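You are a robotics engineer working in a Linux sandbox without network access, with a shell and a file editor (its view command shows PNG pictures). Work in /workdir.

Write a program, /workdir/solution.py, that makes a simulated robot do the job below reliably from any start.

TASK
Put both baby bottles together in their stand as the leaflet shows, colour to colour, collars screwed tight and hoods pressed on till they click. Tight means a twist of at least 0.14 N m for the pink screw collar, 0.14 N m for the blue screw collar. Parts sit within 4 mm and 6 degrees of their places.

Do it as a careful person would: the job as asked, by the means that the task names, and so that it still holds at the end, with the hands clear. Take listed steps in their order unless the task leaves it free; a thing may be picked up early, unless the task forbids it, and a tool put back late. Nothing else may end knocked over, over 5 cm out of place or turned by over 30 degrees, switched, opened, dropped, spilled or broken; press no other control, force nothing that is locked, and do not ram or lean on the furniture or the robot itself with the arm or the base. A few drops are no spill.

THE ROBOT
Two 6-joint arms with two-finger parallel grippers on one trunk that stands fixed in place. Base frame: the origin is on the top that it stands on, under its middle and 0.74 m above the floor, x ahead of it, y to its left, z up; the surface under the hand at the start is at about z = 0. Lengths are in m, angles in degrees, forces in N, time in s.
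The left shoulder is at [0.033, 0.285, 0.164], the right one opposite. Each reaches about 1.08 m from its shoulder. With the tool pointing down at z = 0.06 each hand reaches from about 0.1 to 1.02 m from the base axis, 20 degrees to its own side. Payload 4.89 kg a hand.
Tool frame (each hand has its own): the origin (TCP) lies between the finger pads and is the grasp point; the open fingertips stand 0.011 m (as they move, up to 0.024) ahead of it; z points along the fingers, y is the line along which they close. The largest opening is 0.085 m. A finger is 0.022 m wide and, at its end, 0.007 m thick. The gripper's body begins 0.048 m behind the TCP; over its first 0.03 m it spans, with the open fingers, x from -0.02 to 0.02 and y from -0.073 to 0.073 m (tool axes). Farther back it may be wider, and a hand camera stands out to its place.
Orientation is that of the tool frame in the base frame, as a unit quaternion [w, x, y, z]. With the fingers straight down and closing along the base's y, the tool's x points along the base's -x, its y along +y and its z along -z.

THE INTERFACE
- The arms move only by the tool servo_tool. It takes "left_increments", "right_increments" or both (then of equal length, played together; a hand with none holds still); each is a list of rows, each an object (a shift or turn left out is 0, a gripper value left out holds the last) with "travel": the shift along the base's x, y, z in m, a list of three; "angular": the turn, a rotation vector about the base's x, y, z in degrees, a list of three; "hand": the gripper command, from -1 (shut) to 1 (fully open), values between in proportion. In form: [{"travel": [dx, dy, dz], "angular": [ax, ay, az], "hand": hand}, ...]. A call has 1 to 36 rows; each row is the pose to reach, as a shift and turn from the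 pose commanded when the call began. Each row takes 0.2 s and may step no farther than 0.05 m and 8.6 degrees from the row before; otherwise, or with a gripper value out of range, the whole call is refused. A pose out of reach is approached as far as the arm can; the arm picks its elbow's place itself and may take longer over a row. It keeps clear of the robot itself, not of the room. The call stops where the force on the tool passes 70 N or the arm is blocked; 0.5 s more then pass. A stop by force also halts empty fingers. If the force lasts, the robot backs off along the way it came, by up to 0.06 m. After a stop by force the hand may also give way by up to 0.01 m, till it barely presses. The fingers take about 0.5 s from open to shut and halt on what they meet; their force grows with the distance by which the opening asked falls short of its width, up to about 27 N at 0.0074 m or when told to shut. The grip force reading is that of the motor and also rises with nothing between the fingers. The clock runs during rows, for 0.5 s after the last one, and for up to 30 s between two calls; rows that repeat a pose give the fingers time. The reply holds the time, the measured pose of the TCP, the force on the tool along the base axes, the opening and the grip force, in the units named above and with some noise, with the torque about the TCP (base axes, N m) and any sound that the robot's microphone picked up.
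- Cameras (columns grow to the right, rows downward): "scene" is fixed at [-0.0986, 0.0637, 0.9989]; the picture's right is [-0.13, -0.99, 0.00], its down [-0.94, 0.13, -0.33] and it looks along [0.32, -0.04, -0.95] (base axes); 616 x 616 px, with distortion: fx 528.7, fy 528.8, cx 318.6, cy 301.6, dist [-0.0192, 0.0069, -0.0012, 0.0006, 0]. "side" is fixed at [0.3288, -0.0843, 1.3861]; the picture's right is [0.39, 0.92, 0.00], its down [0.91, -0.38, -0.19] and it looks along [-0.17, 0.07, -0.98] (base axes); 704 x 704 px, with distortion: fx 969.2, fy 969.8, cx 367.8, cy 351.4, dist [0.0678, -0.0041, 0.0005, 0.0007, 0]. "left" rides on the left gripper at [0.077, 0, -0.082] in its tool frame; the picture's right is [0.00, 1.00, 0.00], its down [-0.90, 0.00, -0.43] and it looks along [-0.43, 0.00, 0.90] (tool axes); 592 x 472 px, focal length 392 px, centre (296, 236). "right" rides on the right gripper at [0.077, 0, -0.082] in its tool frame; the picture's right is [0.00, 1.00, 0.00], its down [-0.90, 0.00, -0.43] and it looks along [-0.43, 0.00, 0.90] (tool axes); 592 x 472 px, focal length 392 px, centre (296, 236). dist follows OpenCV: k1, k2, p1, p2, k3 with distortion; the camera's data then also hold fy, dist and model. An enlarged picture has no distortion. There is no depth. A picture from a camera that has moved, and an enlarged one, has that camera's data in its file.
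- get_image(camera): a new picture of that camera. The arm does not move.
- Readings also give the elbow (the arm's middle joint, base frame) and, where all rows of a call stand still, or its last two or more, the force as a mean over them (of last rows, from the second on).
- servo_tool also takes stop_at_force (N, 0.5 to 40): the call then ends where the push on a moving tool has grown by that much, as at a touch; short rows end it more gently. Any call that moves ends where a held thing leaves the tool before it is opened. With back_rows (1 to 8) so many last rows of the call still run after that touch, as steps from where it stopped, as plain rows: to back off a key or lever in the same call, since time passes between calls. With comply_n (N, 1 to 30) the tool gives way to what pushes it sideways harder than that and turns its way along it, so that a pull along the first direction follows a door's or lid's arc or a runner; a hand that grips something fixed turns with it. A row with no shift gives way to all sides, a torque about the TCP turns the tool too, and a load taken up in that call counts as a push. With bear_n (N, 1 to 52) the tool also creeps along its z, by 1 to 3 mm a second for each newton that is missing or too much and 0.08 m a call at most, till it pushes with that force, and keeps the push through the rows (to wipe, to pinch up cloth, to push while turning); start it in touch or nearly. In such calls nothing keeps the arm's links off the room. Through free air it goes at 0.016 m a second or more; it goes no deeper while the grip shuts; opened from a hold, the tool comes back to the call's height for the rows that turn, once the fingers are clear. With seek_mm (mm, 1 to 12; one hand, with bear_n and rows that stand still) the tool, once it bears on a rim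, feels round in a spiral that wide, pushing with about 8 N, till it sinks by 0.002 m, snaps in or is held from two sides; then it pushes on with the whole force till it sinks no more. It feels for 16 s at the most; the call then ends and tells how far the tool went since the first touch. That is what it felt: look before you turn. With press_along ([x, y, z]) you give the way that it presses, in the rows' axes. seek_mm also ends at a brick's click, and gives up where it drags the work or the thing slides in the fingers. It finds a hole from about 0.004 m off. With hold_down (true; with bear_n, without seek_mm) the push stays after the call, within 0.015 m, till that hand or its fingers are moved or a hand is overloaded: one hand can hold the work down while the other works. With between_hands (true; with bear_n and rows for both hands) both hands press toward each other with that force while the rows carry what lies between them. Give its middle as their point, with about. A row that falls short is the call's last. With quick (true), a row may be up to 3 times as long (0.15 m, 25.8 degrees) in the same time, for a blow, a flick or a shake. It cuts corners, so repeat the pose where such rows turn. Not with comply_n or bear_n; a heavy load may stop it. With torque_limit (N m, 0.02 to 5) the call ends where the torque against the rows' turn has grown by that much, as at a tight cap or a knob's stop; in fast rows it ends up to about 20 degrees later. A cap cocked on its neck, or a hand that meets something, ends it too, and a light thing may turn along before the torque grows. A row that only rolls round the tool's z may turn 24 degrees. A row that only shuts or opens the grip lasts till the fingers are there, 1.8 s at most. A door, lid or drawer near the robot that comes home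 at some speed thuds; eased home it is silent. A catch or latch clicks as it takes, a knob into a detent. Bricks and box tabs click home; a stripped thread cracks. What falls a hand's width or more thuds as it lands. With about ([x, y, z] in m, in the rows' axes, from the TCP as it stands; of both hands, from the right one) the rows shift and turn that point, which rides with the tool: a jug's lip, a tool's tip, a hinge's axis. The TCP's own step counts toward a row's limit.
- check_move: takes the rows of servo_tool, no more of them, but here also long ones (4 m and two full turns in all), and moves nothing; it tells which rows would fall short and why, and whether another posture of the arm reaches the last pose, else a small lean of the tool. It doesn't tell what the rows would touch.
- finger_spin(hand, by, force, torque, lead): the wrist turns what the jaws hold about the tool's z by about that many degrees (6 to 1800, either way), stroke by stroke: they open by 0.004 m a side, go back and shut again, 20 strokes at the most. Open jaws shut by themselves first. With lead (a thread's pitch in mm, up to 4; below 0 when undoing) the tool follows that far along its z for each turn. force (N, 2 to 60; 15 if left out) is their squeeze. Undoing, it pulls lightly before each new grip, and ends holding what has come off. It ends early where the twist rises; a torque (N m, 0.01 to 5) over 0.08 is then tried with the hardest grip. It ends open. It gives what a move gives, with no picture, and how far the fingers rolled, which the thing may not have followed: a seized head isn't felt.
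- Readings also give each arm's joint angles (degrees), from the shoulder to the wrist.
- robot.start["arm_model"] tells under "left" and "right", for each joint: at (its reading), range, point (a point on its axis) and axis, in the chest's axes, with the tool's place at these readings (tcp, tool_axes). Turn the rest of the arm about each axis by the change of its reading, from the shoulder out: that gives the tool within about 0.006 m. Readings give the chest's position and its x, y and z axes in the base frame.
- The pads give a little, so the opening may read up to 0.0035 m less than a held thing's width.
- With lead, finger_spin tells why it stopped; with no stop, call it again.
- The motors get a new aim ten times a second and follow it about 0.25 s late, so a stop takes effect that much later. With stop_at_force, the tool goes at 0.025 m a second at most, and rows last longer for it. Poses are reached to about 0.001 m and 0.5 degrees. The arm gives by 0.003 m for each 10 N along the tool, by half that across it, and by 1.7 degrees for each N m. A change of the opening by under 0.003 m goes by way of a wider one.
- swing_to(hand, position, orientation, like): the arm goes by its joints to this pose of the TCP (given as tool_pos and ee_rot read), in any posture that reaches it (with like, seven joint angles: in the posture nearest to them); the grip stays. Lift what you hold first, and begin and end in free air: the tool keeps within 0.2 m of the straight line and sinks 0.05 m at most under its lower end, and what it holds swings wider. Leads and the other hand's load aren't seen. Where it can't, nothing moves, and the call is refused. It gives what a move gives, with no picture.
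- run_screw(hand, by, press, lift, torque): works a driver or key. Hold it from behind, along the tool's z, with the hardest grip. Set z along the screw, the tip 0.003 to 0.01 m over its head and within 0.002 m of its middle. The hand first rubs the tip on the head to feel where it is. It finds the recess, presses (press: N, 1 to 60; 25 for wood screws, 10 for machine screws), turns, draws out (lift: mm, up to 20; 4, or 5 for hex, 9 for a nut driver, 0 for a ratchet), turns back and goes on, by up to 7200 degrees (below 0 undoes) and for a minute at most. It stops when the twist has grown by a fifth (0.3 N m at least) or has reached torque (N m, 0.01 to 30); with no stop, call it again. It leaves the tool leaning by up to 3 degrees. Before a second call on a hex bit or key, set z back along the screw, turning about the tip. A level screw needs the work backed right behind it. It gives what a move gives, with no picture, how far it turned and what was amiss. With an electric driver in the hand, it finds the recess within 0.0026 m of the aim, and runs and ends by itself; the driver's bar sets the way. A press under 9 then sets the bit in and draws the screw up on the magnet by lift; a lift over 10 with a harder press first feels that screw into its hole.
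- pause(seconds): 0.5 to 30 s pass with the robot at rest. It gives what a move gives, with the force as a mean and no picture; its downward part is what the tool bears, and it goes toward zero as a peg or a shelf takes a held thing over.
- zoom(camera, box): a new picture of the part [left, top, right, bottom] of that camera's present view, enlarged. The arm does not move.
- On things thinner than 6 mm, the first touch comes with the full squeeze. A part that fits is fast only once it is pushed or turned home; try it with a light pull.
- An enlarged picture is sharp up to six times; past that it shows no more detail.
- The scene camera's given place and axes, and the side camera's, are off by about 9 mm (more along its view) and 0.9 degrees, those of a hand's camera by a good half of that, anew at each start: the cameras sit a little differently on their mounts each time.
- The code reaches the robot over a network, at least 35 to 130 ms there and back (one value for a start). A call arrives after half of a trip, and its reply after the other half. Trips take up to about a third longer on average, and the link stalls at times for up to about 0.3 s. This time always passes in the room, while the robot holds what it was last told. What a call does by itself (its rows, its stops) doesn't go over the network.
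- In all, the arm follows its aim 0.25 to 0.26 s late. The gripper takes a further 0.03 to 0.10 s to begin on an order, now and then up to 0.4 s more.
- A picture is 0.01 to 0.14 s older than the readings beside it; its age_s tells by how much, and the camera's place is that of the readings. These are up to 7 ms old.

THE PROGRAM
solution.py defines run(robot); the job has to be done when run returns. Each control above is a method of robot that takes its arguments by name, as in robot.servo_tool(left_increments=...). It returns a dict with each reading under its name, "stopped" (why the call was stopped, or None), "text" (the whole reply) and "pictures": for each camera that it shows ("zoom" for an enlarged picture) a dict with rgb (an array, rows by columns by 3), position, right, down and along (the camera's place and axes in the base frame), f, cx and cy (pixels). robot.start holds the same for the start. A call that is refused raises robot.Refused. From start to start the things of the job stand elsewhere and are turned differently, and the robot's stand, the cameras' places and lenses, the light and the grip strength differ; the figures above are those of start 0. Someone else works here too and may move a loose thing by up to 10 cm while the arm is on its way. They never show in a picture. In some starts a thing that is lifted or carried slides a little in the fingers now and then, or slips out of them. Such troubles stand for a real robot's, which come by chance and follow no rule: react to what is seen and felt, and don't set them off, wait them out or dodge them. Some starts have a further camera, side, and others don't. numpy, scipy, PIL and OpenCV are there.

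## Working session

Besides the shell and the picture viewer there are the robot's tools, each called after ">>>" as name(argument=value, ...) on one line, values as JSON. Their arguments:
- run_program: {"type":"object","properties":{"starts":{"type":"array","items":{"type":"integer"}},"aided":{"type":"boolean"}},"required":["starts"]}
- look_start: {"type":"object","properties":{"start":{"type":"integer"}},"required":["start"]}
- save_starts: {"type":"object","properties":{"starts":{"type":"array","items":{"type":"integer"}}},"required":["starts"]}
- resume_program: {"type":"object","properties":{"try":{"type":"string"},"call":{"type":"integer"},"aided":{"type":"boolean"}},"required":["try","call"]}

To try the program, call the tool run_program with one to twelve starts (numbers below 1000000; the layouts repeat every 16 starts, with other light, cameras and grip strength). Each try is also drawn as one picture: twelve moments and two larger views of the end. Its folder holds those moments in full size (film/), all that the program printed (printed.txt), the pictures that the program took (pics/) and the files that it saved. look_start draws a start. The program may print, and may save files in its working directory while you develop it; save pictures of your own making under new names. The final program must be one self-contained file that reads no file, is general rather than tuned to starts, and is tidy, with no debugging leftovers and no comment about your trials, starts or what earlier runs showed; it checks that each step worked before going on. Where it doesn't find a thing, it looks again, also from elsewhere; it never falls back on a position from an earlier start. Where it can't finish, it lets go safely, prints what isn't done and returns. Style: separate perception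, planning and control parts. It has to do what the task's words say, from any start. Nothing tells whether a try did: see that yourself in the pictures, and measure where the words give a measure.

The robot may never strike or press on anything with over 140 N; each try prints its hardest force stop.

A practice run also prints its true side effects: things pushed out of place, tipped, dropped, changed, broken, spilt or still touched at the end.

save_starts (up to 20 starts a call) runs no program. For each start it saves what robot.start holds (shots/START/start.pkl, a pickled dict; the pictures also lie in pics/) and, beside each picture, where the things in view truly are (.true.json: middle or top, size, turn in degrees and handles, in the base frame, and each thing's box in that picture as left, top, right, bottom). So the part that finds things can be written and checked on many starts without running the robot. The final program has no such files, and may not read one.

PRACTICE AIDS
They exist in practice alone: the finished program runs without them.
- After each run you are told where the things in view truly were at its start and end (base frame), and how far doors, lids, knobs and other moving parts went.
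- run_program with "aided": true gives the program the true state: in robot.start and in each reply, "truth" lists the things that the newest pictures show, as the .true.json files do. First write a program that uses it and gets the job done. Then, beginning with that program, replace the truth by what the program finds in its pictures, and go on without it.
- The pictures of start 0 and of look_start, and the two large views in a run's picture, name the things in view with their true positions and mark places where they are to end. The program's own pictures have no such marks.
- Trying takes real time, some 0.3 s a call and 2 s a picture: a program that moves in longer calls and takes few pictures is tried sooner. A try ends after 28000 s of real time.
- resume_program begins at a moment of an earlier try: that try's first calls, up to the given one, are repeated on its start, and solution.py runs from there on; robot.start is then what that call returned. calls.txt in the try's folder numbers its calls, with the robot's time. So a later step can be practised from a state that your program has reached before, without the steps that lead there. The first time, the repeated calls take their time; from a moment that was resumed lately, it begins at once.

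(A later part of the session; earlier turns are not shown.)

```bash
cd /workdir; cat src/c1_fit.py
```

```text
# ======================================================================================
# Perception: pictures and outlines
# ======================================================================================
# Each colour is bounded by lines a * red + b * yellow >= least in the plane of chroma().
COLOUR_RANGES = {"pink": ((1, -1, 0.12), (0, -1, -0.16)), "blue": ((-1, -1, 0.16), (0, -1, 0.02)),
                 "green": ((-1, 0, 0.2), (0, 1, 0.05)), "yellow": ((-1, 1, 0.19), (1, 0, -0.05)),
                 "pale": ((0, -1, -0.16),)}


@dataclass
class Mount:
    """Place of a hand's camera and its axes (right, down, along) in the tool frame."""
    place: np.ndarray
    axes: np.ndarray

    def shifted(self, change):
        return Mount(self.place + change[:3], Rotation.from_rotvec(change[3:]).as_matrix() @ self.axes)


def chroma(rgb):
    """Red over green and green over blue as logarithms, which light and shade hardly change."""
    logs = np.log(rgb.astype(np.float32) + 10)
    return logs[..., :2] - logs[..., 1:]


def ramp(value, low, high):
    return np.clip((value - low) / (high - low), 0, 1)


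def tint(likeness):
    return ramp(likeness, -0.04, 0.05)


def finger_hulls(opening):
    """Corners of convex pieces that cover the fingers, in the tool frame."""
    half, tip = opening / 2, finger_reach(opening)

    def corners(x, ys, zs):
        return list(itertools.product((-x, x), ys, zs))

    joint = corners(0.014, (half + 0.004, half + 0.034), (tip - 0.04, tip - 0.06))
    pieces = [corners(0.0115, (half - 0.0005, half + 0.008), (tip + 0.0005, tip - 0.039)),
              corners(0.008, (half + 0.01,), (tip - 0.006,)) + joint,
              corners(0.02, (0.012, 0.06 + 0.2 * opening), (-0.065,)) + joint]
    return [np.array(piece) * (1, sign, 1) for piece in pieces for sign in (-1, 1)]


class View:
    """A picture of a hand's camera, with the pose of that hand."""

    def __init__(self, picture, position, rot, opening, mount):
        self.rgb = cv2.GaussianBlur(np.asarray(picture["rgb"]), (0, 0), 0.6)
        self.f, self.centre = picture["f"], np.array([picture["cx"], picture["cy"]]) - 0.5
        self.position, self.rot, self.opening = position, rot, opening
        self.cast = np.zeros(2)
        self.place_camera(mount)

    def place_camera(self, mount):
        self.origin, self.axes = self.position + self.rot @ mount.place, self.rot @ mount.axes
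        self.free = np.zeros(self.rgb.shape[:2], np.uint8)
        self.free[3:-3, 3:-3] = 1
        for hull in finger_hulls(self.opening):
            pixels = self.project(self.position + hull @ self.rot.T).round().astype(np.int32)
            cv2.fillConvexPoly(self.free, cv2.convexHull(pixels), 0)
        self.free = cv2.erode(self.free, np.ones((5, 5), np.uint8))

    def depth(self, points):
        return (points - self.origin) @ self.axes[:, 2]

    def project(self, points):
        local = (points - self.origin) @ self.axes
        return self.centre + self.f * local[..., :2] / np.maximum(local[..., 2:], 0.005)

    def rays(self, pixels):
        return np.concatenate([(pixels - self.centre) / self.f, np.ones_like(pixels[..., :1])], -1) @ self.axes.T

    def on_level(self, pixels, height):
        rays = self.rays(pixels)
        return self.origin + rays * (height - self.origin[2]) / np.minimum(rays[..., 2:], -0.05)

    def shows(self, points):
        """Which points lie in the picture and are not hidden by the fingers."""
        limit = np.array(self.free.shape[::-1]) - 1
        column, row = np.moveaxis(np.clip(self.project(points), 0, limit).round().astype(int), -1, 0)
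        return (self.free[row, column] > 0) & (self.depth(points) > 0.02)

    def sample(self, pixels):
        return cv2.remap(self.rgb, pixels.astype(np.float32), None, cv2.INTER_LINEAR,
                         borderMode=cv2.BORDER_REPLICATE).astype(np.float32)

    def likeness(self, rgb, colour):
        """How far each pixel lies inside a colour's range (below 0: outside); "pale" is all that is not wood."""
        red, yellow = np.moveaxis(chroma(rgb) - self.cast, -1, 0)
        return np.min([a * red + b * yellow - least for a, b, least in COLOUR_RANGES[colour]], 0)


@dataclass
class Outline:
    """Points where a thing's edge should show, each with the outward normal of its plane of sight."""
    points: np.ndarray
    normals: np.ndarray
    colours: np.ndarray

    def only(self, keep):
        return Outline(self.points[keep], self.normals[keep], self.colours[keep])


def sight_normals(points, tangents, outward, origin):
    normals = np.cross(tangents, points - origin)
    normals /= np.linalg.norm(normals, axis=-1, keepdims=True) + 1e-12
    return normals * np.sign(np.sum(normals * outward, -1, keepdims=True))


class Lathe:
    """A body of revolution from corners (radius, height); above clear_from it is transparent."""

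    def __init__(self, corners, clear_from=np.inf):
        corners = np.array(corners, float)
        self.corners = np.vstack([(0, corners[0, 1]), corners, (0, corners[-1, 1])])
        self.clear_from = clear_from
        sides = np.diff(self.corners, axis=0)
        self.lengths = np.linalg.norm(sides, axis=1)
        self.tangents = sides / self.lengths[:, None]
        self.normals = self.tangents[:, ::-1] * (1, -1)

    def radius_at(self, height):
        return np.interp(height, self.corners[:, 1] + 1e-9 * np.arange(len(self.corners)), self.corners[:, 0])

    def pierced(self, points, origin, front_only=False):
        """Which lines of sight from the origin through these points, in the body's frame, pass through it."""
        rays = origin - points
        rays /= np.linalg.norm(rays, axis=-1, keepdims=True)
        near = np.geomspace(0.001, 0.15, 24)
        levels = (self.corners[:, 1] + [[-1e-4], [1e-4]]).ravel()
        steps = np.hstack([(levels - points[:, 2:]) / (rays[:, 2:] + 1e-9), np.tile([*near, *-near], (len(points), 1))])
        path = points[:, None] + (np.maximum(steps, 0) if front_only else steps)[..., None] * rays[:, None]
        return np.any(np.hypot(path[..., 0], path[..., 1]) < self.radius_at(path[..., 2]) - 0.00015, 1)

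    def outline(self, origin, colour, spacing=0.0018):
        """The outline in the body's own frame, as seen from the origin."""
        distance, bearing = np.hypot(*origin[:2]) + 1e-9, np.arctan2(origin[1], origin[0])
        across, up = self.normals.T
        offset = across * self.corners[1:, 0] + up * (self.corners[1:, 1] - origin[2])
        rows = []
        for i, (radius, height) in enumerate(self.corners[1:-1]):
            angles = np.linspace(-np.pi, np.pi, int(2 * np.pi * radius / spacing), endpoint=False)
            below, above = (across[j] * distance * np.cos(angles) > offset[j] for j in (i, i + 1))
            if height == self.clear_from:
                rows += [(radius, height, angle, 0, 0, 0, 1) for angle in angles[below]]
            elif self.normals[i] @ self.tangents[i + 1] < 0:
                rows += [(radius, height, angle, 0, 0, *(self.normals[i] + self.normals[i + 1]))
                         for angle in angles[below != above]]
        for i in np.nonzero(np.abs(offset) < np.abs(across) * distance)[0]:
            angle, count = np.arccos(offset[i] / (across[i] * distance)), int(self.lengths[i] / spacing) + 1
            for t, sign in itertools.product((np.arange(count) + 0.5) / count * self.lengths[i], (-1, 1)):
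                rows.append((*(self.corners[i] + t * self.tangents[i]), sign * angle, *self.tangents[i], *self.normals[i]))
        rows = np.array(rows)
        spokes = turn(2, bearing + rows[:, 2])[:, :, 0]
        points, tangents, outward = (rows[:, [i]] * spokes + rows[:, [i + 1]] * UP for i in (0, 3, 5))
        tangents = np.where(tangents.any(1, keepdims=True), tangents, np.cross(UP, spokes))
        outline = Outline(points, sight_normals(points, tangents, outward, origin),
                          np.where(points[:, 2] > self.clear_from, "pale", colour))
        seam = points[:, 2] == self.clear_from
        return outline.only(np.where(seam, ~self.pierced(points, origin, True), ~self.pierced(points, origin)))


@dataclass
class Sighting:
    """A pose fitted to a picture: the share of the outline in sight, and of that the share borne out."""
    foot: np.ndarray
    frame: np.ndarray
    seen: float = 0.0
    score: float = 0.0
    edges: np.ndarray = None

    @property
    def axis(self):
        return self.frame[:, 2]


def edge_evidence(view, outline, reach):
    """Search lines across the outline: how edge-like each step along them is, and where exactly."""
    pixels = view.project(outline.points)
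    across = outline.normals @ view.axes[:, :2]
    gain = 1 / np.linalg.norm(across, axis=1)
    across *= gain[:, None]
    rgb = view.sample(pixels[:, None] + np.arange(-reach - 4.5, reach + 5)[:, None] * across[:, None])
    like = np.zeros(rgb.shape[:2])
    for colour in set(outline.colours):
        like[outline.colours == colour] = view.likeness(rgb[outline.colours == colour], colour)

    def at(values, offset):
        first = int(offset + 4.5)
        return values[:, first:first + 2 * reach + 1]

    jump = at(rgb, 1.5) - at(rgb, -1.5)
    before, here, after = (np.maximum(np.sum(jump * (at(rgb, t + 0.5) - at(rgb, t - 0.5)), -1), 0) for t in (-1, 0, 1))
    peak = np.clip((after - before) / (2 * np.maximum(2 * here - before - after, 1e-3)), -1, 1)
    sharp = np.where(np.abs(peak) < 0.75, 1.0, 0.6) * np.tanh(np.linalg.norm(jump, axis=-1) / 10)
    inside = tint(np.maximum.reduce([at(like, t) for t in (-1.5, -2.5, -4.5)]))
    fall = np.tanh(np.maximum(at(like, -1.5) + at(like, -2.5) - at(like, 1.5) - at(like, 2.5), 0) / 0.16)
    evidence = sharp * inside * (0.3 + 0.7 * fall * (1 - 0.6 * tint(at(like, 2.5))))
    offsets = np.arange(-reach, reach + 1) + peak
    return pixels, across, gain * view.f / view.depth(outline.points), evidence, offsets


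def best_shift(across, evidence, reach):
    """Offsets along the search lines that the best shift of the whole outline in the picture gives."""
    steps = np.arange(-reach, reach + 1, 1 + reach // 16)
    shifts = np.stack(np.meshgrid(steps, steps), -1).reshape(-1, 2)
    shifts = shifts[np.linalg.norm(shifts, axis=1) <= reach]
    tolerant = ndimage.gaussian_filter1d(evidence, 1 + reach / 20, axis=1)
    offsets = shifts @ across.T
    totals = tolerant[np.arange(len(across)), np.round(offsets).astype(int) + reach].sum(1)
    return offsets[np.argmax(totals * (1 - 0.15 * np.sum(shifts ** 2, 1) / reach ** 2))]


def fit_outline(view, outline_of, foot, frame, freedom, search, hidden=None):
    """Move a body until its outline lies on the picture's edges.

    outline_of(origin) gives the outline in the body's frame. Each row of freedom is a motion (shift, then
    turn about the foot) of the size that is to be expected; search is how far off the guess may be.
    """
    amounts = np.zeros(len(freedom))
    sighting = Sighting(foot, frame)
    for stage, window in enumerate((8.0, 4.0, 2.0, 1.0)):
        whole = outline_of((view.origin - sighting.foot) @ sighting.frame)
        outline = Outline(sighting.foot + whole.points @ sighting.frame.T, whole.normals @ sighting.frame.T, whole.colours)
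        outline = outline.only(view.shows(outline.points))
        if hidden and len(outline.points):
            outline = outline.only(~hidden(outline.points))
        if len(outline.points) < 12:
            return Sighting(foot, frame)
        wide = 0 if stage else int(np.clip(search * view.f / view.depth(foot), 3, 60))
        reach = max(wide, int(2 * window) + 1)
        pixels, across, gain, evidence, offsets = edge_evidence(view, outline, reach)
        expected = best_shift(across, evidence, reach) if wide else np.zeros(len(pixels))
        lever = np.cross(outline.points - sighting.foot, outline.normals)
        slopes = gain[:, None] * np.hstack([outline.normals, lever]) @ freedom.T
        lines = np.arange(len(pixels))
        for _ in range(4):
            weights = evidence / (1 + ((offsets - expected[:, None]) / window) ** 2) ** 2
            chosen = np.argmax(weights, 1)
            weight, found = weights[lines, chosen], offsets[lines, chosen]
            weighted = slopes.T * weight ** 2 / window ** 2
            step = np.linalg.solve(weighted @ slopes + np.eye(len(amounts)), weighted @ found - amounts)
            expected = slopes @ step
        amounts += step
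        motion = amounts @ freedom
        good = (evidence[lines, chosen] > 0.5) & (np.abs(found - expected) < 1.5)
        score = np.mean(evidence[lines, chosen] * ramp(np.abs(found - expected), 2.5, 1.0))
        sighting = Sighting(foot + motion[:3], Rotation.from_rotvec(motion[3:]).as_matrix() @ frame,
                            len(pixels) / len(whole.points), score, (pixels + found[:, None] * across)[good])
    return sighting
```

```bash
cd /workdir; cat src/d_plan.py
```

```text
# ======================================================================================
# Planning: clearance and paths
# ======================================================================================
ROOM_FRONT, ROOM_LEFT = 0.65, 0.70
BODY_MARGIN = 0.016


def segment_distance(points, start, end):
    along = end - start
    t = np.clip(np.sum((points - start) * along, -1) / np.sum(along * along, -1), 0, 1)
    return np.linalg.norm(points - start - t[..., None] * along, axis=-1)


def outside(excess):
    """Signed distance from how far a point lies beyond each pair of faces."""
    return np.linalg.norm(np.maximum(excess, 0), axis=-1) + np.minimum(excess.max(-1), 0)


def capsule(start, end, radius):
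    start, end = np.asarray(start, float), np.asarray(end, float)
    return lambda p: segment_distance(p, start, end) - radius


def box(centre, half, rot=np.eye(3)):
    return lambda p: outside(np.abs((p - centre) @ rot) - half)


def cylinder(foot, radius, height, axis=UP):
    def distance(p):
        along = (p - foot) @ axis
        across = np.linalg.norm(p - foot - along[..., None] * axis, axis=-1)
        return outside(np.stack([across - radius, np.abs(along - height / 2) - height / 2], -1))
    return distance


def leaflet_solid(pose):
    """The leaning leaflet and all behind it; pose is the middle of its lower edge and its yaw."""
    slope = np.array([-LEAFLET_HEIGHT, 0.0, LEAFLET_DEPTH]) / np.hypot(LEAFLET_HEIGHT, LEAFLET_DEPTH)

    def distance(p):
        local = (p - [*pose[:2], 0.0]) @ turn(2, pose[2])
        return np.maximum(local @ slope, outside(np.stack([
            -local[..., 0], np.abs(local[..., 1]) - LEAFLET_WIDTH / 2, local[..., 2] - LEAFLET_HEIGHT], -1)))
    return distance


MAST = [cylinder(np.zeros(3), 0.05, 0.09),
        box(np.array([-0.01, 0.0, 0.1]), np.array([0.095, 0.026, 0.011])),
        capsule((0.0, 0.0, 0.11), (-0.16, 0.0, 0.8), 0.02),
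        capsule((-0.14, -0.03, 0.86), (-0.14, 0.03, 0.86), 0.07)]


SPHERES_PER_CAPSULE = (4, 9, 4, 10, 4, 4, 6)


class Body:
    """One arm in many postures q, covered by spheres from its shoulder to what it carries."""

    def __init__(self, side, q, opening=MAX_OPENING, load=None):
        self.side, self.shape = side, np.shape(q)[:-1]
        q = np.reshape(q, (-1, 6))
        self.valid = np.all(np.isfinite(q), -1)
        places = forward(side, q[self.valid])
        self.capsules = arm_capsules(places)
        centres, radii = [], []
        for (start, end, radius), count in zip(self.capsules[1:], SPHERES_PER_CAPSULE):
            t = np.linspace(0, 1, count)[:, None]
            centres.append(start[:, None] * (1 - t) + end[:, None] * t)
            radii += [radius] * count
        hand = gripper_spheres(opening) if load is None else np.vstack([gripper_spheres(opening), load])
        centres.append(places["tcp"][:, None] + hand[:, :3] @ np.swapaxes(places["rot"], 1, 2))
        self.centres = np.concatenate(centres, 1)
        self.radii = np.concatenate([radii, hand[:, 3]])
        self.works_low = np.concatenate([np.zeros(len(radii), bool), hand[:, 2] > -0.02])

    def least(self, distances):
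        gaps = np.full(len(self.valid), -1.0)
        gaps[self.valid] = (distances - self.radii).min(-1, initial=1.0)
        return gaps.reshape(self.shape)

    def gap_to_room(self, solids):
        """Least distance to walls, table, mast, the arm's own base and the given solids."""
        p = self.centres
        gap = np.minimum(ROOM_FRONT - p[..., 0], ROOM_LEFT - p[..., 1])
        gap = np.minimum(gap, np.where(self.works_low & (p[..., 2] > self.radii + 0.0005), 1.0, p[..., 2]))
        for solid in solids + MAST:
            gap = np.minimum(gap, solid(p))
        wrist = sum(SPHERES_PER_CAPSULE[:5])
        for start, end, radius in self.capsules[:3]:
            own = segment_distance(p[:, wrist:], start[:, None], end[:, None]) - radius
            gap[:, wrist:] = np.minimum(gap[:, wrist:], own - BODY_MARGIN)
        return self.least(gap)

    def gap_to_arm(self, other_q):
        gaps = [solid(self.centres) for solid in arm_solids(other(self.side), other_q)]
        return self.least(np.min(gaps, 0) - BODY_MARGIN)


@dataclass
class Space:
    """What one arm has to keep clear of, and the shape of its hand meanwhile."""
    side: str
    solids: list
    other_q: np.ndarray
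    opening: float = MAX_OPENING
    load: np.ndarray = None

    def clearance(self, q):
        body = Body(self.side, q, self.opening, self.load)
        return np.minimum(body.gap_to_room(self.solids), body.gap_to_arm(self.other_q))


def arm_solids(side, q):
    places = forward(side, q)

    def on_tool(start, end, radius):
        return capsule(places["tcp"] + places["rot"] @ start, places["tcp"] + places["rot"] @ end, radius)

    return [capsule(*c) for c in arm_capsules(places)] + [
        on_tool((0, -0.055, -0.06), (0, 0.055, -0.06), 0.028), on_tool((-0.035, 0, -0.1), (0.089, 0, -0.1), 0.026),
        on_tool((0, -0.048, -0.04), (0, -0.044, 0.005), 0.016), on_tool((0, 0.048, -0.04), (0, 0.044, 0.005), 0.016)]


JOINT_LEVER = np.array([0.7, 0.7, 0.6, 0.3, 0.25, 0.1])


def joint_line(a, b, step=0.02):
    """Postures from a to b so close that nothing on the arm moves much over step between two."""
    count = int(np.ceil(np.linalg.norm((b - a) * JOINT_LEVER) / step)) + 1
    return np.linspace(a, b, max(count, 2))


def find_path(space, start, goal, margin=0.02, tries=400):
    """Waypoints in joint space from start to goal, or None."""
    ends = np.array([start, goal])
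    end_gaps = space.clearance(ends)

    def free(a, b):
        line = joint_line(a, b)
        from_ends = np.linalg.norm((line[:, None] - ends) * JOINT_LEVER, axis=-1)
        needed = np.minimum(margin, (end_gaps - 0.002 + 0.15 * from_ends).min(-1))
        return bool(np.all(space.clearance(line) >= needed))

    if free(start, goal):
        return [start, goal]
    rng = np.random.default_rng(0)
    trees = [[[start]], [[goal]]]
    for attempt in range(tries):
        spread = np.array([0.5, 0.4, 0.4, 0.0, 0.1, 0.8]) * min(1.5, 0.3 + attempt / 60)
        via = start + rng.uniform() * (goal - start)
        noise = rng.normal(size=6) * spread
        noise[3] = noise[1] + noise[2] + 0.1 * rng.normal()
        via = np.clip(via + noise, JOINT_LOW, JOINT_HIGH)
        if space.clearance(via) < margin:
            continue
        links = []
        for tree in trees:
            nearest = sorted(tree, key=lambda path: np.linalg.norm((path[-1] - via) * JOINT_LEVER))
            links.append(next((path for path in [tree[0]] + nearest[:2] if free(path[-1], via)), None))
            if links[-1]:
                tree.append(links[-1] + [via])
        if all(links):
            return shorten(links[0] + [via] + links[1][::-1], free)
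    return None


def shorten(path, free):
    short = [path[0]]
    i = 0
    while i < len(path) - 1:
        i = next(j for j in range(len(path) - 1, i, -1) if j == i + 1 or free(path[i], path[j]))
        short.append(path[i])
    return short


# ======================================================================================
# Planning: grasps
# ======================================================================================
YAWS = np.radians(np.arange(-180, 180, 10))
LEANS = np.radians([0, 10, -10, 20, -20, 30, -30, 40, 50])
HOVER = 0.07
LEAST_GAP, GOOD_GAP = 0.003, 0.016
PARKS = [np.radians([pan, lift, elbow, lift + elbow, 90, pan])
         for pan, lift, elbow in ((-20, -15, 105), (10, -15, 90), (-80, -15, 75), (75, -25, 75))]


def upright_to(axis):
    """The least rotation that takes the vertical to this axis."""
    return Rotation.align_vectors([axis], [UP])[0].as_matrix()


@dataclass
class Grip:
    """Foot and axis of a held part, in the tool frame."""
    foot: np.ndarray
    axis: np.ndarray

    @classmethod
    def planned(cls, shape, lean):
        axis = tool_rotation(0.0, lean).T @ UP
        touch = shape.floor + shape.bite * np.cos(lean) + 0.011 * abs(np.sin(lean))
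        return cls((finger_reach(shape.width) - shape.bite) * UP - touch * axis, axis)

    def tool_pose(self, foot, yaw, axis=UP):
        """Where the tool is when the part stands at foot, for each turn about the part's axis."""
        rot = upright_to(axis) @ turn(2, yaw) @ upright_to(TOOL_DOWN @ self.axis).T @ TOOL_DOWN
        return foot - rot @ self.foot, rot

    def spheres(self, shape):
        rows = []
        for radius, bottom, top in shape.bulk:
            inset = min(0.6 * radius, (top - bottom) / 2)
            for height in np.linspace(bottom + inset, top - inset, 1 + round((top - bottom) / 0.025)):
                rows.append([*(self.foot + height * self.axis), 1.15 * radius])
        return np.array(rows)


@dataclass
class Move:
    """A straight stroke of one hand at a turn about a part's axis, and where the other arm waits."""
    side: str
    grip: Grip
    yaw: float
    way_out: np.ndarray
    park: np.ndarray
    merit: float


def open_width(shape):
    return min(MAX_OPENING, shape.width + 0.022)


def lift_height(shape):
    return max(HOVER, shape.rests and RACK_HALF[2] * 2 - shape.rests + 0.025)


def best_strokes(side, grip, foot, axis, ways, length, opening, solids, parks):
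    """Moves that reach a part at foot along one of the ways, the clearest for each way and park."""
    position, rot = grip.tool_pose(foot, YAWS, axis)
    moves = []
    for way in ways:
        way_out = np.broadcast_to(UP if way == "up" else -rot[:, :, 2], position.shape)
        q = inverse(side, position + np.linspace(0, length, 4)[:, None, None] * way_out, rot)
        body = Body(side, q, opening)
        room = body.gap_to_room(solids).min(0)
        if room.max() < LEAST_GAP:
            continue
        for rank, park in enumerate(parks):
            gap = np.minimum(room, body.gap_to_arm(park).min(0))
            comfort = 0.1 * np.minimum(gap, 0.04) - 0.0005 * np.abs(np.nan_to_num(q[0, :, 5]))
            merit = np.where(gap < LEAST_GAP, -np.inf, np.minimum(gap, GOOD_GAP) + comfort - 0.001 * min(rank, 1) - 0.0005 * rank)
            i = np.argmax(merit)
            if np.isfinite(merit[i]):
                moves.append(Move(side, grip, YAWS[i], way_out[i], park, merit[i]))
    return sorted(moves, key=lambda move: -move.merit)


def plan_placing(world, side, part, grip, colour, joints):
    shape = part.shape
    solids = world.solids([part] + world.stack(colour))
    seat = world.wells[colour] + shape.seat * UP
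    return best_strokes(side, grip, seat, UP, ["up"], shape.engage + 0.03, open_width(shape), solids,
                        [joints[other(side)]] + PARKS)


def plan_taking(world, part, colour, joints):
    """Ways to take a part so that the same grip can put it on its bottle, best first."""
    shape = part.shape
    solids = world.solids([part])
    ways = ["up"] if part.kind == "vent" else ["up", "back"]
    moves = []
    for side, lean in itertools.product(SIDES, LEANS):
        cost = 0.012 * lean ** 2 + 0.003 * abs(lean) + 0.002 * (part.foot[1] * MIRROR[side][1] < 0)
        if moves and max(move.merit for move in moves) > 1.25 * GOOD_GAP - cost:
            continue
        grip = Grip.planned(shape, lean)
        takes = best_strokes(side, grip, part.foot, part.axis, ways, lift_height(shape), open_width(shape), solids,
                             [joints[other(side)]] + PARKS)
        puts = takes and plan_placing(world, side, part, grip, colour, joints)
        for take in takes[:3] if puts else []:
            take.merit = min(take.merit, puts[0].merit) - cost
            moves.append(take)
    return sorted(moves, key=lambda move: -move.merit)


@dataclass
class Screwing:
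    """One hand holds the bottle from the side; the other turns from yaw `start` down to `end`."""
    holder: str
    position: np.ndarray
    rot: np.ndarray
    start: float
    end: float
    merit: float


SCREW_HEIGHT, SCREW_OPENING, HOLD_APPROACH = 0.144, 0.068, 0.06


def plan_screwing(world, colour):
    """Ways to hold a bottle while the other hand turns its collar, best first."""
    well = world.wells[colour]
    solids = world.solids(world.stack(colour))
    plans = []
    for holder in SIDES:
        q_turning = inverse(other(holder), well + SCREW_HEIGHT * UP, tool_rotation(YAWS))
        turning = Body(other(holder), q_turning, SCREW_OPENING)
        turning_room = turning.gap_to_room(solids)
        for lean, height in ((-60, 0.06), (-68, 0.07), (-50, 0.056), (80, 0.075), (88, 0.088), (72, 0.062)):
            rot = tool_rotation(YAWS, np.radians(lean))
            position = well + height * UP - 0.003 * rot[:, :, 2]
            q = inverse(holder, position - np.linspace(0, HOLD_APPROACH, 3)[:, None, None] * rot[:, :, 2], rot)
            room = Body(holder, q, 0.08).gap_to_room(solids).min(0)
            for i in np.nonzero(room > 2 * LEAST_GAP)[0]:
                gaps = np.minimum(turning_room, turning.gap_to_arm(q[0, i]) + 0.008)
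                for steps in (12, 9, 6):
                    window = (np.arange(len(YAWS))[:, None] + np.arange(steps + 1)) % len(YAWS)
                    smooth = np.all(np.abs(np.diff(q_turning[window, 5])) < 1, axis=1)
                    gap = np.where(smooth, gaps[window].min(1), -1)
                    j = np.argmax(np.minimum(gap, 0.03) + 0.1 * gaps[window].mean(1))
                    if gap[j] > 2 * LEAST_GAP:
                        merit = min(gap[j], room[i], GOOD_GAP) + 0.1 * min(room[i], 0.03) + 0.0004 * steps
                        plans.append(Screwing(holder, position[i], rot[i], YAWS[j] + np.radians(10 * steps), YAWS[j], merit))
    return sorted(plans, key=lambda plan: -plan.merit)
```

```bash
cd /workdir; cat src/e_ctl.py src/f_job.py src/c_aided.py src/z_dev.py
```

```text
# ======================================================================================
# Control: one arm
# ======================================================================================
class Trouble(Exception):
    """A step did not work."""


def hand_command(opening):
    return float(np.clip(2 * opening / MAX_OPENING - 1, -1, 1))


class Arm:
    """Moves one hand. Rows count from the commanded pose, so that pose is tracked as `aim`."""

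    def __init__(self, robot, side, readings):
        self.robot, self.side, self.readings = robot, side, readings
        self.offset = np.zeros(3)
        self.aim, self.aim_rot = self.position, self.rot

    def read(self, name):
        return np.array(self.readings[f"{self.side}_{name}"], float)

    @property
    def position(self):
        return self.read("tool_pos") + self.offset

    @property
    def rot(self):
        return Rotation.from_quat(np.roll(self.read("ee_rot"), -1)).as_matrix()

    @property
    def joints(self):
        return np.radians(np.delete(self.read("joint angles"), 2))

    @property
    def width(self):
        return float(self.read("gripper_width"))

    def row(self, position, rot):
        return {"travel": (position - self.aim).tolist(),
                "angular": np.degrees(rotation_vector(rot @ self.aim_rot.T)).tolist()}

    def play(self, rows, **options):
        """Send rows and bring the aim up to date."""
        reply = self.robot.servo_tool(**{f"{self.side}_increments": rows}, **options)
        self.readings.update(reply)
        travel, angular = (np.array(rows[-1].get(key, (0, 0, 0)), float) for key in ("travel", "angular"))
        aim = self.aim + travel
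        aim_rot = Rotation.from_rotvec(angular, degrees=True).as_matrix() @ self.aim_rot
        if "on the row's line" in (reply["stopped"] or "") and np.linalg.norm(travel) > 0.002:
            aim = self.aim + travel * (self.position - self.aim) @ travel / (travel @ travel)
        if np.linalg.norm(aim - self.position) > 0.004 or "the measured one" in (reply["stopped"] or ""):
            aim = self.position
        elif np.linalg.norm(travel) > 0.01 and not reply["stopped"]:
            aim += 0.25 * (self.position - aim)
        if reply["stopped"] or np.linalg.norm(rotation_vector(aim_rot @ self.rot.T)) > 0.003:
            aim_rot = self.rot
        self.aim, self.aim_rot = aim, aim_rot
        return reply

    def follow(self, path):
        """Follow waypoints in joint space; True if the hand got to the last one."""
        fine = np.vstack([joint_line(a, b, 0.002) for a, b in zip(path, path[1:])])
        places = forward(self.side, fine)
        shift = np.linalg.norm(np.diff(places["tcp"], axis=0), axis=1)
        swing = Rotation.from_matrix(places["rot"][1:] @ np.swapaxes(places["rot"][:-1], 1, 2)).magnitude()
        sweep = np.abs(np.diff(fine[:, :3], axis=0)).max(1)
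        progress = np.cumsum([0, *np.maximum.reduce([shift / 0.035, swing / 0.12, sweep / 0.13])])
        marks = np.linspace(0, progress[-1], int(progress[-1]) + 2)[1:]
        chosen = np.minimum(np.searchsorted(progress, marks), len(fine) - 1)
        for leg in np.array_split(chosen, int(np.ceil(len(chosen) / 24))):
            rows = [self.row(places["tcp"][i], places["rot"][i]) for i in leg]
            if self.play(rows + rows[-1:])["stopped"] or np.linalg.norm(self.position - places["tcp"][leg[-1]]) > 0.006:
                return False
        return True

    def line(self, position, rot=None, step=0.02, **options):
        """Go straight to a pose; the reply tells whether something stopped the hand."""
        goal = self.row(position, self.aim_rot if rot is None else rot)
        travel, angular = np.array(goal["travel"]), np.array(goal["angular"])
        count = int(min(34, max(np.linalg.norm(travel) / step, np.linalg.norm(angular) / 7.0) + 1))
        rows = [{"travel": (travel * t).tolist(), "angular": (angular * t).tolist()}
                for t in np.arange(1, count + 1) / count]
        return self.play(rows + rows[-1:], **options)

    def fingers(self, opening):
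        return self.play([{"hand": hand_command(opening)}] * 2)

    def rest(self, seconds=0.6):
        """Stand still, so that the readings hold a mean force."""
        self.readings.update(self.robot.pause(seconds=seconds))
        return self.read("mean force")


# ======================================================================================
# Control: the job
# ======================================================================================
TIGHT = 0.3
THREAD_PITCH = 0.004


class Job:
    def __init__(self, robot):
        self.readings = dict(robot.start)
        self.arms = {side: Arm(robot, side, self.readings) for side in SIDES}
        self.world = World()
        self.eyes = Eyes(robot, self.arms, self.world)
        self.loads = {}

    @property
    def joints(self):
        return {side: arm.joints for side, arm in self.arms.items()}

    # ---- getting about

    def travel(self, side, goal, without=()):
        """Bring an arm to a posture by a clear path."""
        arm = self.arms[side]
        for margin in (0.025, 0.012, 0.006):
            if np.abs(goal - arm.joints).max() < 0.003:
                return
            part, load = self.loads.get(side, (None, None))
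            space = Space(side, self.world.solids([part, *without]), self.arms[other(side)].joints, arm.width, load)
            path = find_path(space, arm.joints, goal, margin) if np.all(np.isfinite(goal)) else None
            if path and arm.follow(path):
                return
            if path and self.readings["stopped"]:
                raise Trouble(f"the {side} arm was stopped on its way: {self.readings['stopped']}")
        raise Trouble(f"no clear path for the {side} arm")

    def go(self, side, position, rot, without=()):
        self.travel(side, inverse(side, position, rot), without)

    def make_room(self, side, park):
        """Have the other arm wait where a move of this one needs it."""
        try:
            self.travel(other(side), park)
        except Trouble:
            if self.readings["stopped"]:
                raise
            self.travel(side, PARKS[0])
            self.travel(other(side), park)

    # ---- looking round

    def survey(self):
        for arm in self.arms.values():
            arm.line(np.array([*arm.aim[:2], 0.37]), step=0.035)
        for side in SIDES:
            self.travel(side, PARKS[0])
        for side in SIDES:
            m = MIRROR[side]
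            for x, y, yaw, lean in ((0.16, 0.08, 60, 0), (0.1, 0.08, 30, 10), (0.16, 0.26, -90, 10)):
                self.go(side, np.array([x, y, 0.36]) * m, tool_rotation(np.radians(yaw) * m[1], np.radians(lean)))
                self.eyes.survey(side)
            middle = np.mean(list(self.world.wells.values()), 0)
            for yaw in (-100, 80):
                self.go(side, middle + [0.02, 0, 0.17], tool_rotation(np.radians(yaw) * m[1]))
                self.eyes.survey(side)
            self.travel(side, PARKS[0])

    # ---- one part

    def take(self, part, colour):
        """Grasp a part and lift it; returns the side that holds it and the grip."""
        shape = part.shape
        for _ in range(4):
            moves = plan_taking(self.world, part, colour, self.joints)
            if not moves:
                raise Trouble(f"no way to grasp the {part.name}")
            move = moves[0]
            arm = self.arms[move.side]
            print("take", part.name, part.foot, move.side, np.degrees(move.yaw), move.grip.axis, move.way_out, move.merit)
            self.make_room(move.side, move.park)
            arm.fingers(open_width(shape))
            position, rot = move.grip.tool_pose(part.foot, move.yaw, part.axis)
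            self.go(move.side, position + HOVER * move.way_out, rot)
            before = part.foot.copy()
            self.eyes.locate(move.side, part)
            if np.linalg.norm(part.foot - before) < 0.008:
                break
        else:
            raise Trouble(f"the {part.name} does not stay in place")
        position, rot = move.grip.tool_pose(part.foot, move.yaw, part.axis)
        arm.line(position + 0.045 * move.way_out, rot)
        if arm.line(position, rot, step=0.005, stop_at_force=5)["stopped"]:
            arm.line(position + HOVER * move.way_out)
            raise Trouble(f"the fingers met something on their way to the {part.name}")
        arm.fingers(0.0)
        if abs(arm.width - shape.width) > 0.004:
            width = arm.width
            arm.fingers(open_width(shape))
            arm.line(position + HOVER * move.way_out)
            raise Trouble(f"the fingers closed to {width:.3f} m on the {part.name}")
        self.loads[move.side] = part, move.grip.spheres(shape)
        arm.line(position + 0.01 * UP)
        arm.line(position + 0.01 * UP + lift_height(shape) * move.way_out)
        self.check_held(arm, part)
        return move.side, self.eyes.in_hand(move.side, part, move.grip)

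    def check_held(self, arm, part):
        if abs(arm.width - part.shape.width) > 0.006:
            raise Trouble(f"the {part.name} slipped out of the fingers")

    def put(self, side, part, grip, colour):
        arm, shape = self.arms[side], part.shape
        moves = plan_placing(self.world, side, part, grip, colour, self.joints)
        if not moves:
            raise Trouble(f"no way to put the {part.name} on")
        move = moves[0]
        self.make_room(side, move.park)
        above = (shape.engage + 0.035) * UP
        position, rot = grip.tool_pose(self.world.wells[colour] + shape.seat * UP, move.yaw)
        self.go(side, position + above, rot)
        self.check_held(arm, part)
        grip = self.eyes.in_hand(side, part, grip)
        centre = self.eyes.target(side, colour)
        position, rot = grip.tool_pose(centre + shape.seat * UP, move.yaw)
        arm.line(position + (shape.engage + 0.01) * UP, rot)
        reply = arm.line(position - 0.006 * UP, rot, step=0.004, stop_at_force=4)
        print("put", part.name, "off by", arm.position - position, reply.get("heard"), reply["stopped"])
        self.check_held(arm, part)
        if arm.position[2] - position[2] > 0.003:
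            raise Trouble(f"the {part.name} did not go home")
        arm.fingers(open_width(shape))
        del self.loads[side]
        part.foot, part.axis, part.well = centre + shape.seat * UP, UP.copy(), colour
        arm.line(arm.aim + HOVER * UP)
        self.eyes.locate(side, part)

    def fit(self, kind, colour):
        loose = [p for p in self.world.parts if p.kind == kind and p.well is None and p.colour not in set(COLOURS) - {colour}]
        part = max(loose, key=lambda p: -np.linalg.norm(p.foot - self.world.wells[colour]))
        side, grip = self.take(part, colour)
        self.put(side, part, grip, colour)

    # ---- screwing

    def tighten(self, colour):
        plans = plan_screwing(self.world, colour)
        if not plans:
            raise Trouble(f"no way to hold the {colour} bottle")
        plan = plans[0]
        print("screw", colour, plan.holder, plan.position, plan.rot[:, 2], np.degrees([plan.start, plan.end]), plan.merit)
        holder, turner = self.arms[plan.holder], self.arms[other(plan.holder)]
        stack = self.world.stack(colour)
        at = self.world.wells[colour] + SCREW_HEIGHT * UP
        self.make_room(holder.side, PARKS[0])
        holder.fingers(0.08)
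        self.go(holder.side, plan.position - HOLD_APPROACH * plan.rot[:, 2], plan.rot)
        self.eyes.target(holder.side, colour)
        holder.line(plan.position, step=0.005, stop_at_force=5)
        holder.fingers(0.0)
        print("hold", holder.width, holder.rest())
        turner.fingers(0.076)
        self.go(turner.side, at + HOVER * UP, tool_rotation(plan.start))
        self.eyes.locate(turner.side, stack[-1])
        at = np.array([*stack[-1].foot[:2], SCREW_HEIGHT])
        turner.line(at, step=0.005, stop_at_force=5)
        turned = 0.0
        while turned < 8 * np.pi:
            turner.fingers(0.0)
            angle, stopped = self.roll(turner, plan.start - plan.end, 10, 0.12)
            turned += angle
            print("stroke", np.degrees(turned), turner.read("torque"), turner.read("wrist_force"), stopped)
            if stopped:
                for _ in range(8):
                    twist = self.twist(turner)
                    print("   twist", twist)
                    if twist > TIGHT or angle > plan.start - plan.end + 0.05:
                        break
                    angle += self.roll(turner, np.radians(4), 2, None)[0]
                if twist > TIGHT:
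                    break
            turner.fingers(SCREW_OPENING)
            self.roll(turner, -angle, 22, None, at)
        turner.fingers(0.076)
        turner.line(at + HOVER * UP)
        self.eyes.locate(turner.side, stack[-1])
        self.travel(turner.side, PARKS[1])
        holder.fingers(0.08)
        holder.line(plan.position - HOLD_APPROACH * plan.rot[:, 2])

    def twist(self, arm):
        values = [arm.read("torque")[2]]
        for _ in range(2):
            arm.rest(0.5)
            values.append(arm.read("torque")[2])
        print("   ", values)
        return np.mean(values)

    def roll(self, arm, angle, degrees_per_row, limit, to=None):
        """Turn the tool clockwise, following the thread down or going to a given place."""
        travel = -THREAD_PITCH * angle / (2 * np.pi) * UP if to is None else to - arm.aim
        count = int(abs(np.degrees(angle)) / degrees_per_row) + 1
        before = arm.rot
        rows = [{"travel": (travel * t).tolist(), "angular": [0.0, 0.0, -np.degrees(angle) * t]}
                for t in np.arange(1, count + 1) / count]
        reply = arm.play(rows, **({"torque_limit": limit} if limit else {}))
        return -rotation_vector(arm.rot @ before.T)[2], reply["stopped"]

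    def run(self):
        self.survey()
        for kind in ORDER:
            for colour in COLOURS:
                self.fit(kind, colour)
            if kind == "collar":
                for colour in COLOURS:
                    self.tighten(colour)
        for side in SIDES:
            self.travel(side, PARKS[0])


class Eyes:
    def __init__(s,robot,arms,world): s.r,s.arms,s.W=robot,arms,world; s.last=None
    def shoot(s,side,tag):
        key=(side,tuple(s.arms[side].position),s.arms[side].width)
        if key!=s.last: s.r.tag=tag; s.r.get_image(camera=side)
        s.last=key
    def sync(s):
        W=s.W
        for t in s.r.truth:
            n=t['name']; c=np.array(t['centre'],float); y=np.radians(t['yaw'])
            if n=='bottle stand':
                d=np.array([np.cos(y),np.sin(y),0])*0.058; c[2]=0; W.wells={'pink':c-d,'blue':c+d}
            elif n=='leaflet':
                y+=np.pi/2; W.leaflet=np.array([c[0]-0.0965*np.cos(y),c[1]-0.0965*np.sin(y),y])
            elif n=='draining rack': W.rack=np.array([c[0],c[1],y])
        ts=[(i,t) for i,t in enumerate(s.r.truth) if _kind(t['name'])]
        for i,t in ts:
            k=_kind(t['name']); foot=np.array(t['centre'])-SHAPES[k].height/2*UP
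            p=next((p for p in W.parts if p.i==i),None)
            if p is None: p=Part(k,t['name'].split()[0] if k!='teat' else 'yellow',foot); p.i=i; W.parts.append(p)
            p.foot=foot; p.tilt=t['tilt']
    def survey(s,side): s.shoot(side,'survey'); s.sync()
    def locate(s,side,part):
        s.shoot(side,('locate',part.name,part.well)); s.sync(); print('   located',part.name,part.foot,part.tilt)
    def in_hand(s,side,part,grip):
        s.shoot(side,('hand',part.name,grip.foot,grip.axis)); s.sync(); a=s.arms[side]
        c=a.rot.T@(part.foot+part.shape.height/2*UP-a.position); foot=c-grip.axis*part.shape.height/2
        print('   in hand',part.name,np.round((foot-grip.foot)*1000,1),'tilt',part.tilt,'w',a.width)
        return Grip(foot,grip.axis)
    def target(s,side,colour):
        s.shoot(side,('target',colour)); s.sync(); st=s.W.stack(colour)
        return np.array([*st[-1].foot[:2],0]) if st else s.W.wells[colour]


import builtins,pickle,re,traceback,time as _time
np.set_printoptions(precision=4,suppress=True,linewidth=200)
_log=open('log.txt','w')
_now=[0.0]
def print(*a): builtins.print(f'{_now[0]:6.1f}',*a,file=_log,flush=True)
def _kind(n): return next((v for a,v in {'baby':'bottle','vent':'vent','teat':'teat','collar':'collar','hood':'hood'}.items() if a in n),None)
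class Spy:
    """dev: records calls, notes things that jump"""
    def __init__(s,robot): s.r=robot; s.start=robot.start; s.pics=[]; s.truth=list(robot.start.get('truth',[])); s.rd=dict(robot.start); s.n=0; s.tag=None
    def __getattr__(s,name):
        if name=='Refused': return s.r.Refused
        f=getattr(s.r,name)
        def g(**k):
            r=f(**k); s.n+=1
            if 't' in r: _now[0]=r['t']; s.rd.update(r)
            extra=[l for l in r['text'].split('\n') if not l.startswith(('left_','right_','chest','t:','left joints','right joints','head pan'))]
            if name in('servo_tool','pause') and any(extra) and not all('as much as was asked' in l for l in extra): print('  #',s.n,' / '.join(extra)[:230])
            if 'truth' in r:
                s.merge(r['truth'])
            if r['pictures']:
                s.pics.append(dict(n=s.n,tag=s.tag,cam=k.get('camera'),meta={c:{a:b for a,b in p.items() if a!='rgb'} for c,p in r['pictures'].items()},truth=[dict(t) for t in s.truth],rd={a:b for a,b in s.rd.items() if a.startswith(('left_','right_'))}))
                pickle.dump(s.pics,open('pics.pkl','wb'))
            return r
        return g
    def merge(s,T):
        free=list(range(len(s.truth)))
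        pairs=sorted((np.linalg.norm(np.subtract(t['centre'],s.truth[i]['centre'])),j,i) for j,t in enumerate(T) for i in free if s.truth[i]['name']==t['name'])
        done=set()
        for d,j,i in pairs:
            if j in done or i not in free: continue
            t=T[j]
            twins=sum(o['name']==t['name'] for o in s.truth)
            if d>0.03 and twins<2 and _kind(t['name']) in('vent','teat'): continue
            near=min(np.linalg.norm(np.subtract(s.truth[i]['centre'],s.rd[h+'_tool_pos'])) for h in SIDES); near2=min(np.linalg.norm(np.subtract(t['centre'],s.rd[h+'_tool_pos'])) for h in SIDES)
            if d>0.004 and near2>0.075: print('  JUMP',s.n,t['name'],s.truth[i]['centre'],'->',t['centre'],'tilt',t['tilt'],'hand dist %.2f'%near)
            s.truth[i]=t; done.add(j); free.remove(i)
        s.truth+= [t for j,t in enumerate(T) if j not in done]
def run(robot):
    spy=Spy(robot); t0=_time.time()
    try: Job(spy).run()
    except Exception as e:
        print('FAILED',traceback.format_exc()[-600:]); builtins.print('FAILED',repr(e)[:200])
        for c in ('scene','side','left','right'):
            try: spy.tag='fail'; spy.get_image(camera=c)
            except Exception: pass
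    print('real',_time.time()-t0,'cpu',_time.process_time())
```

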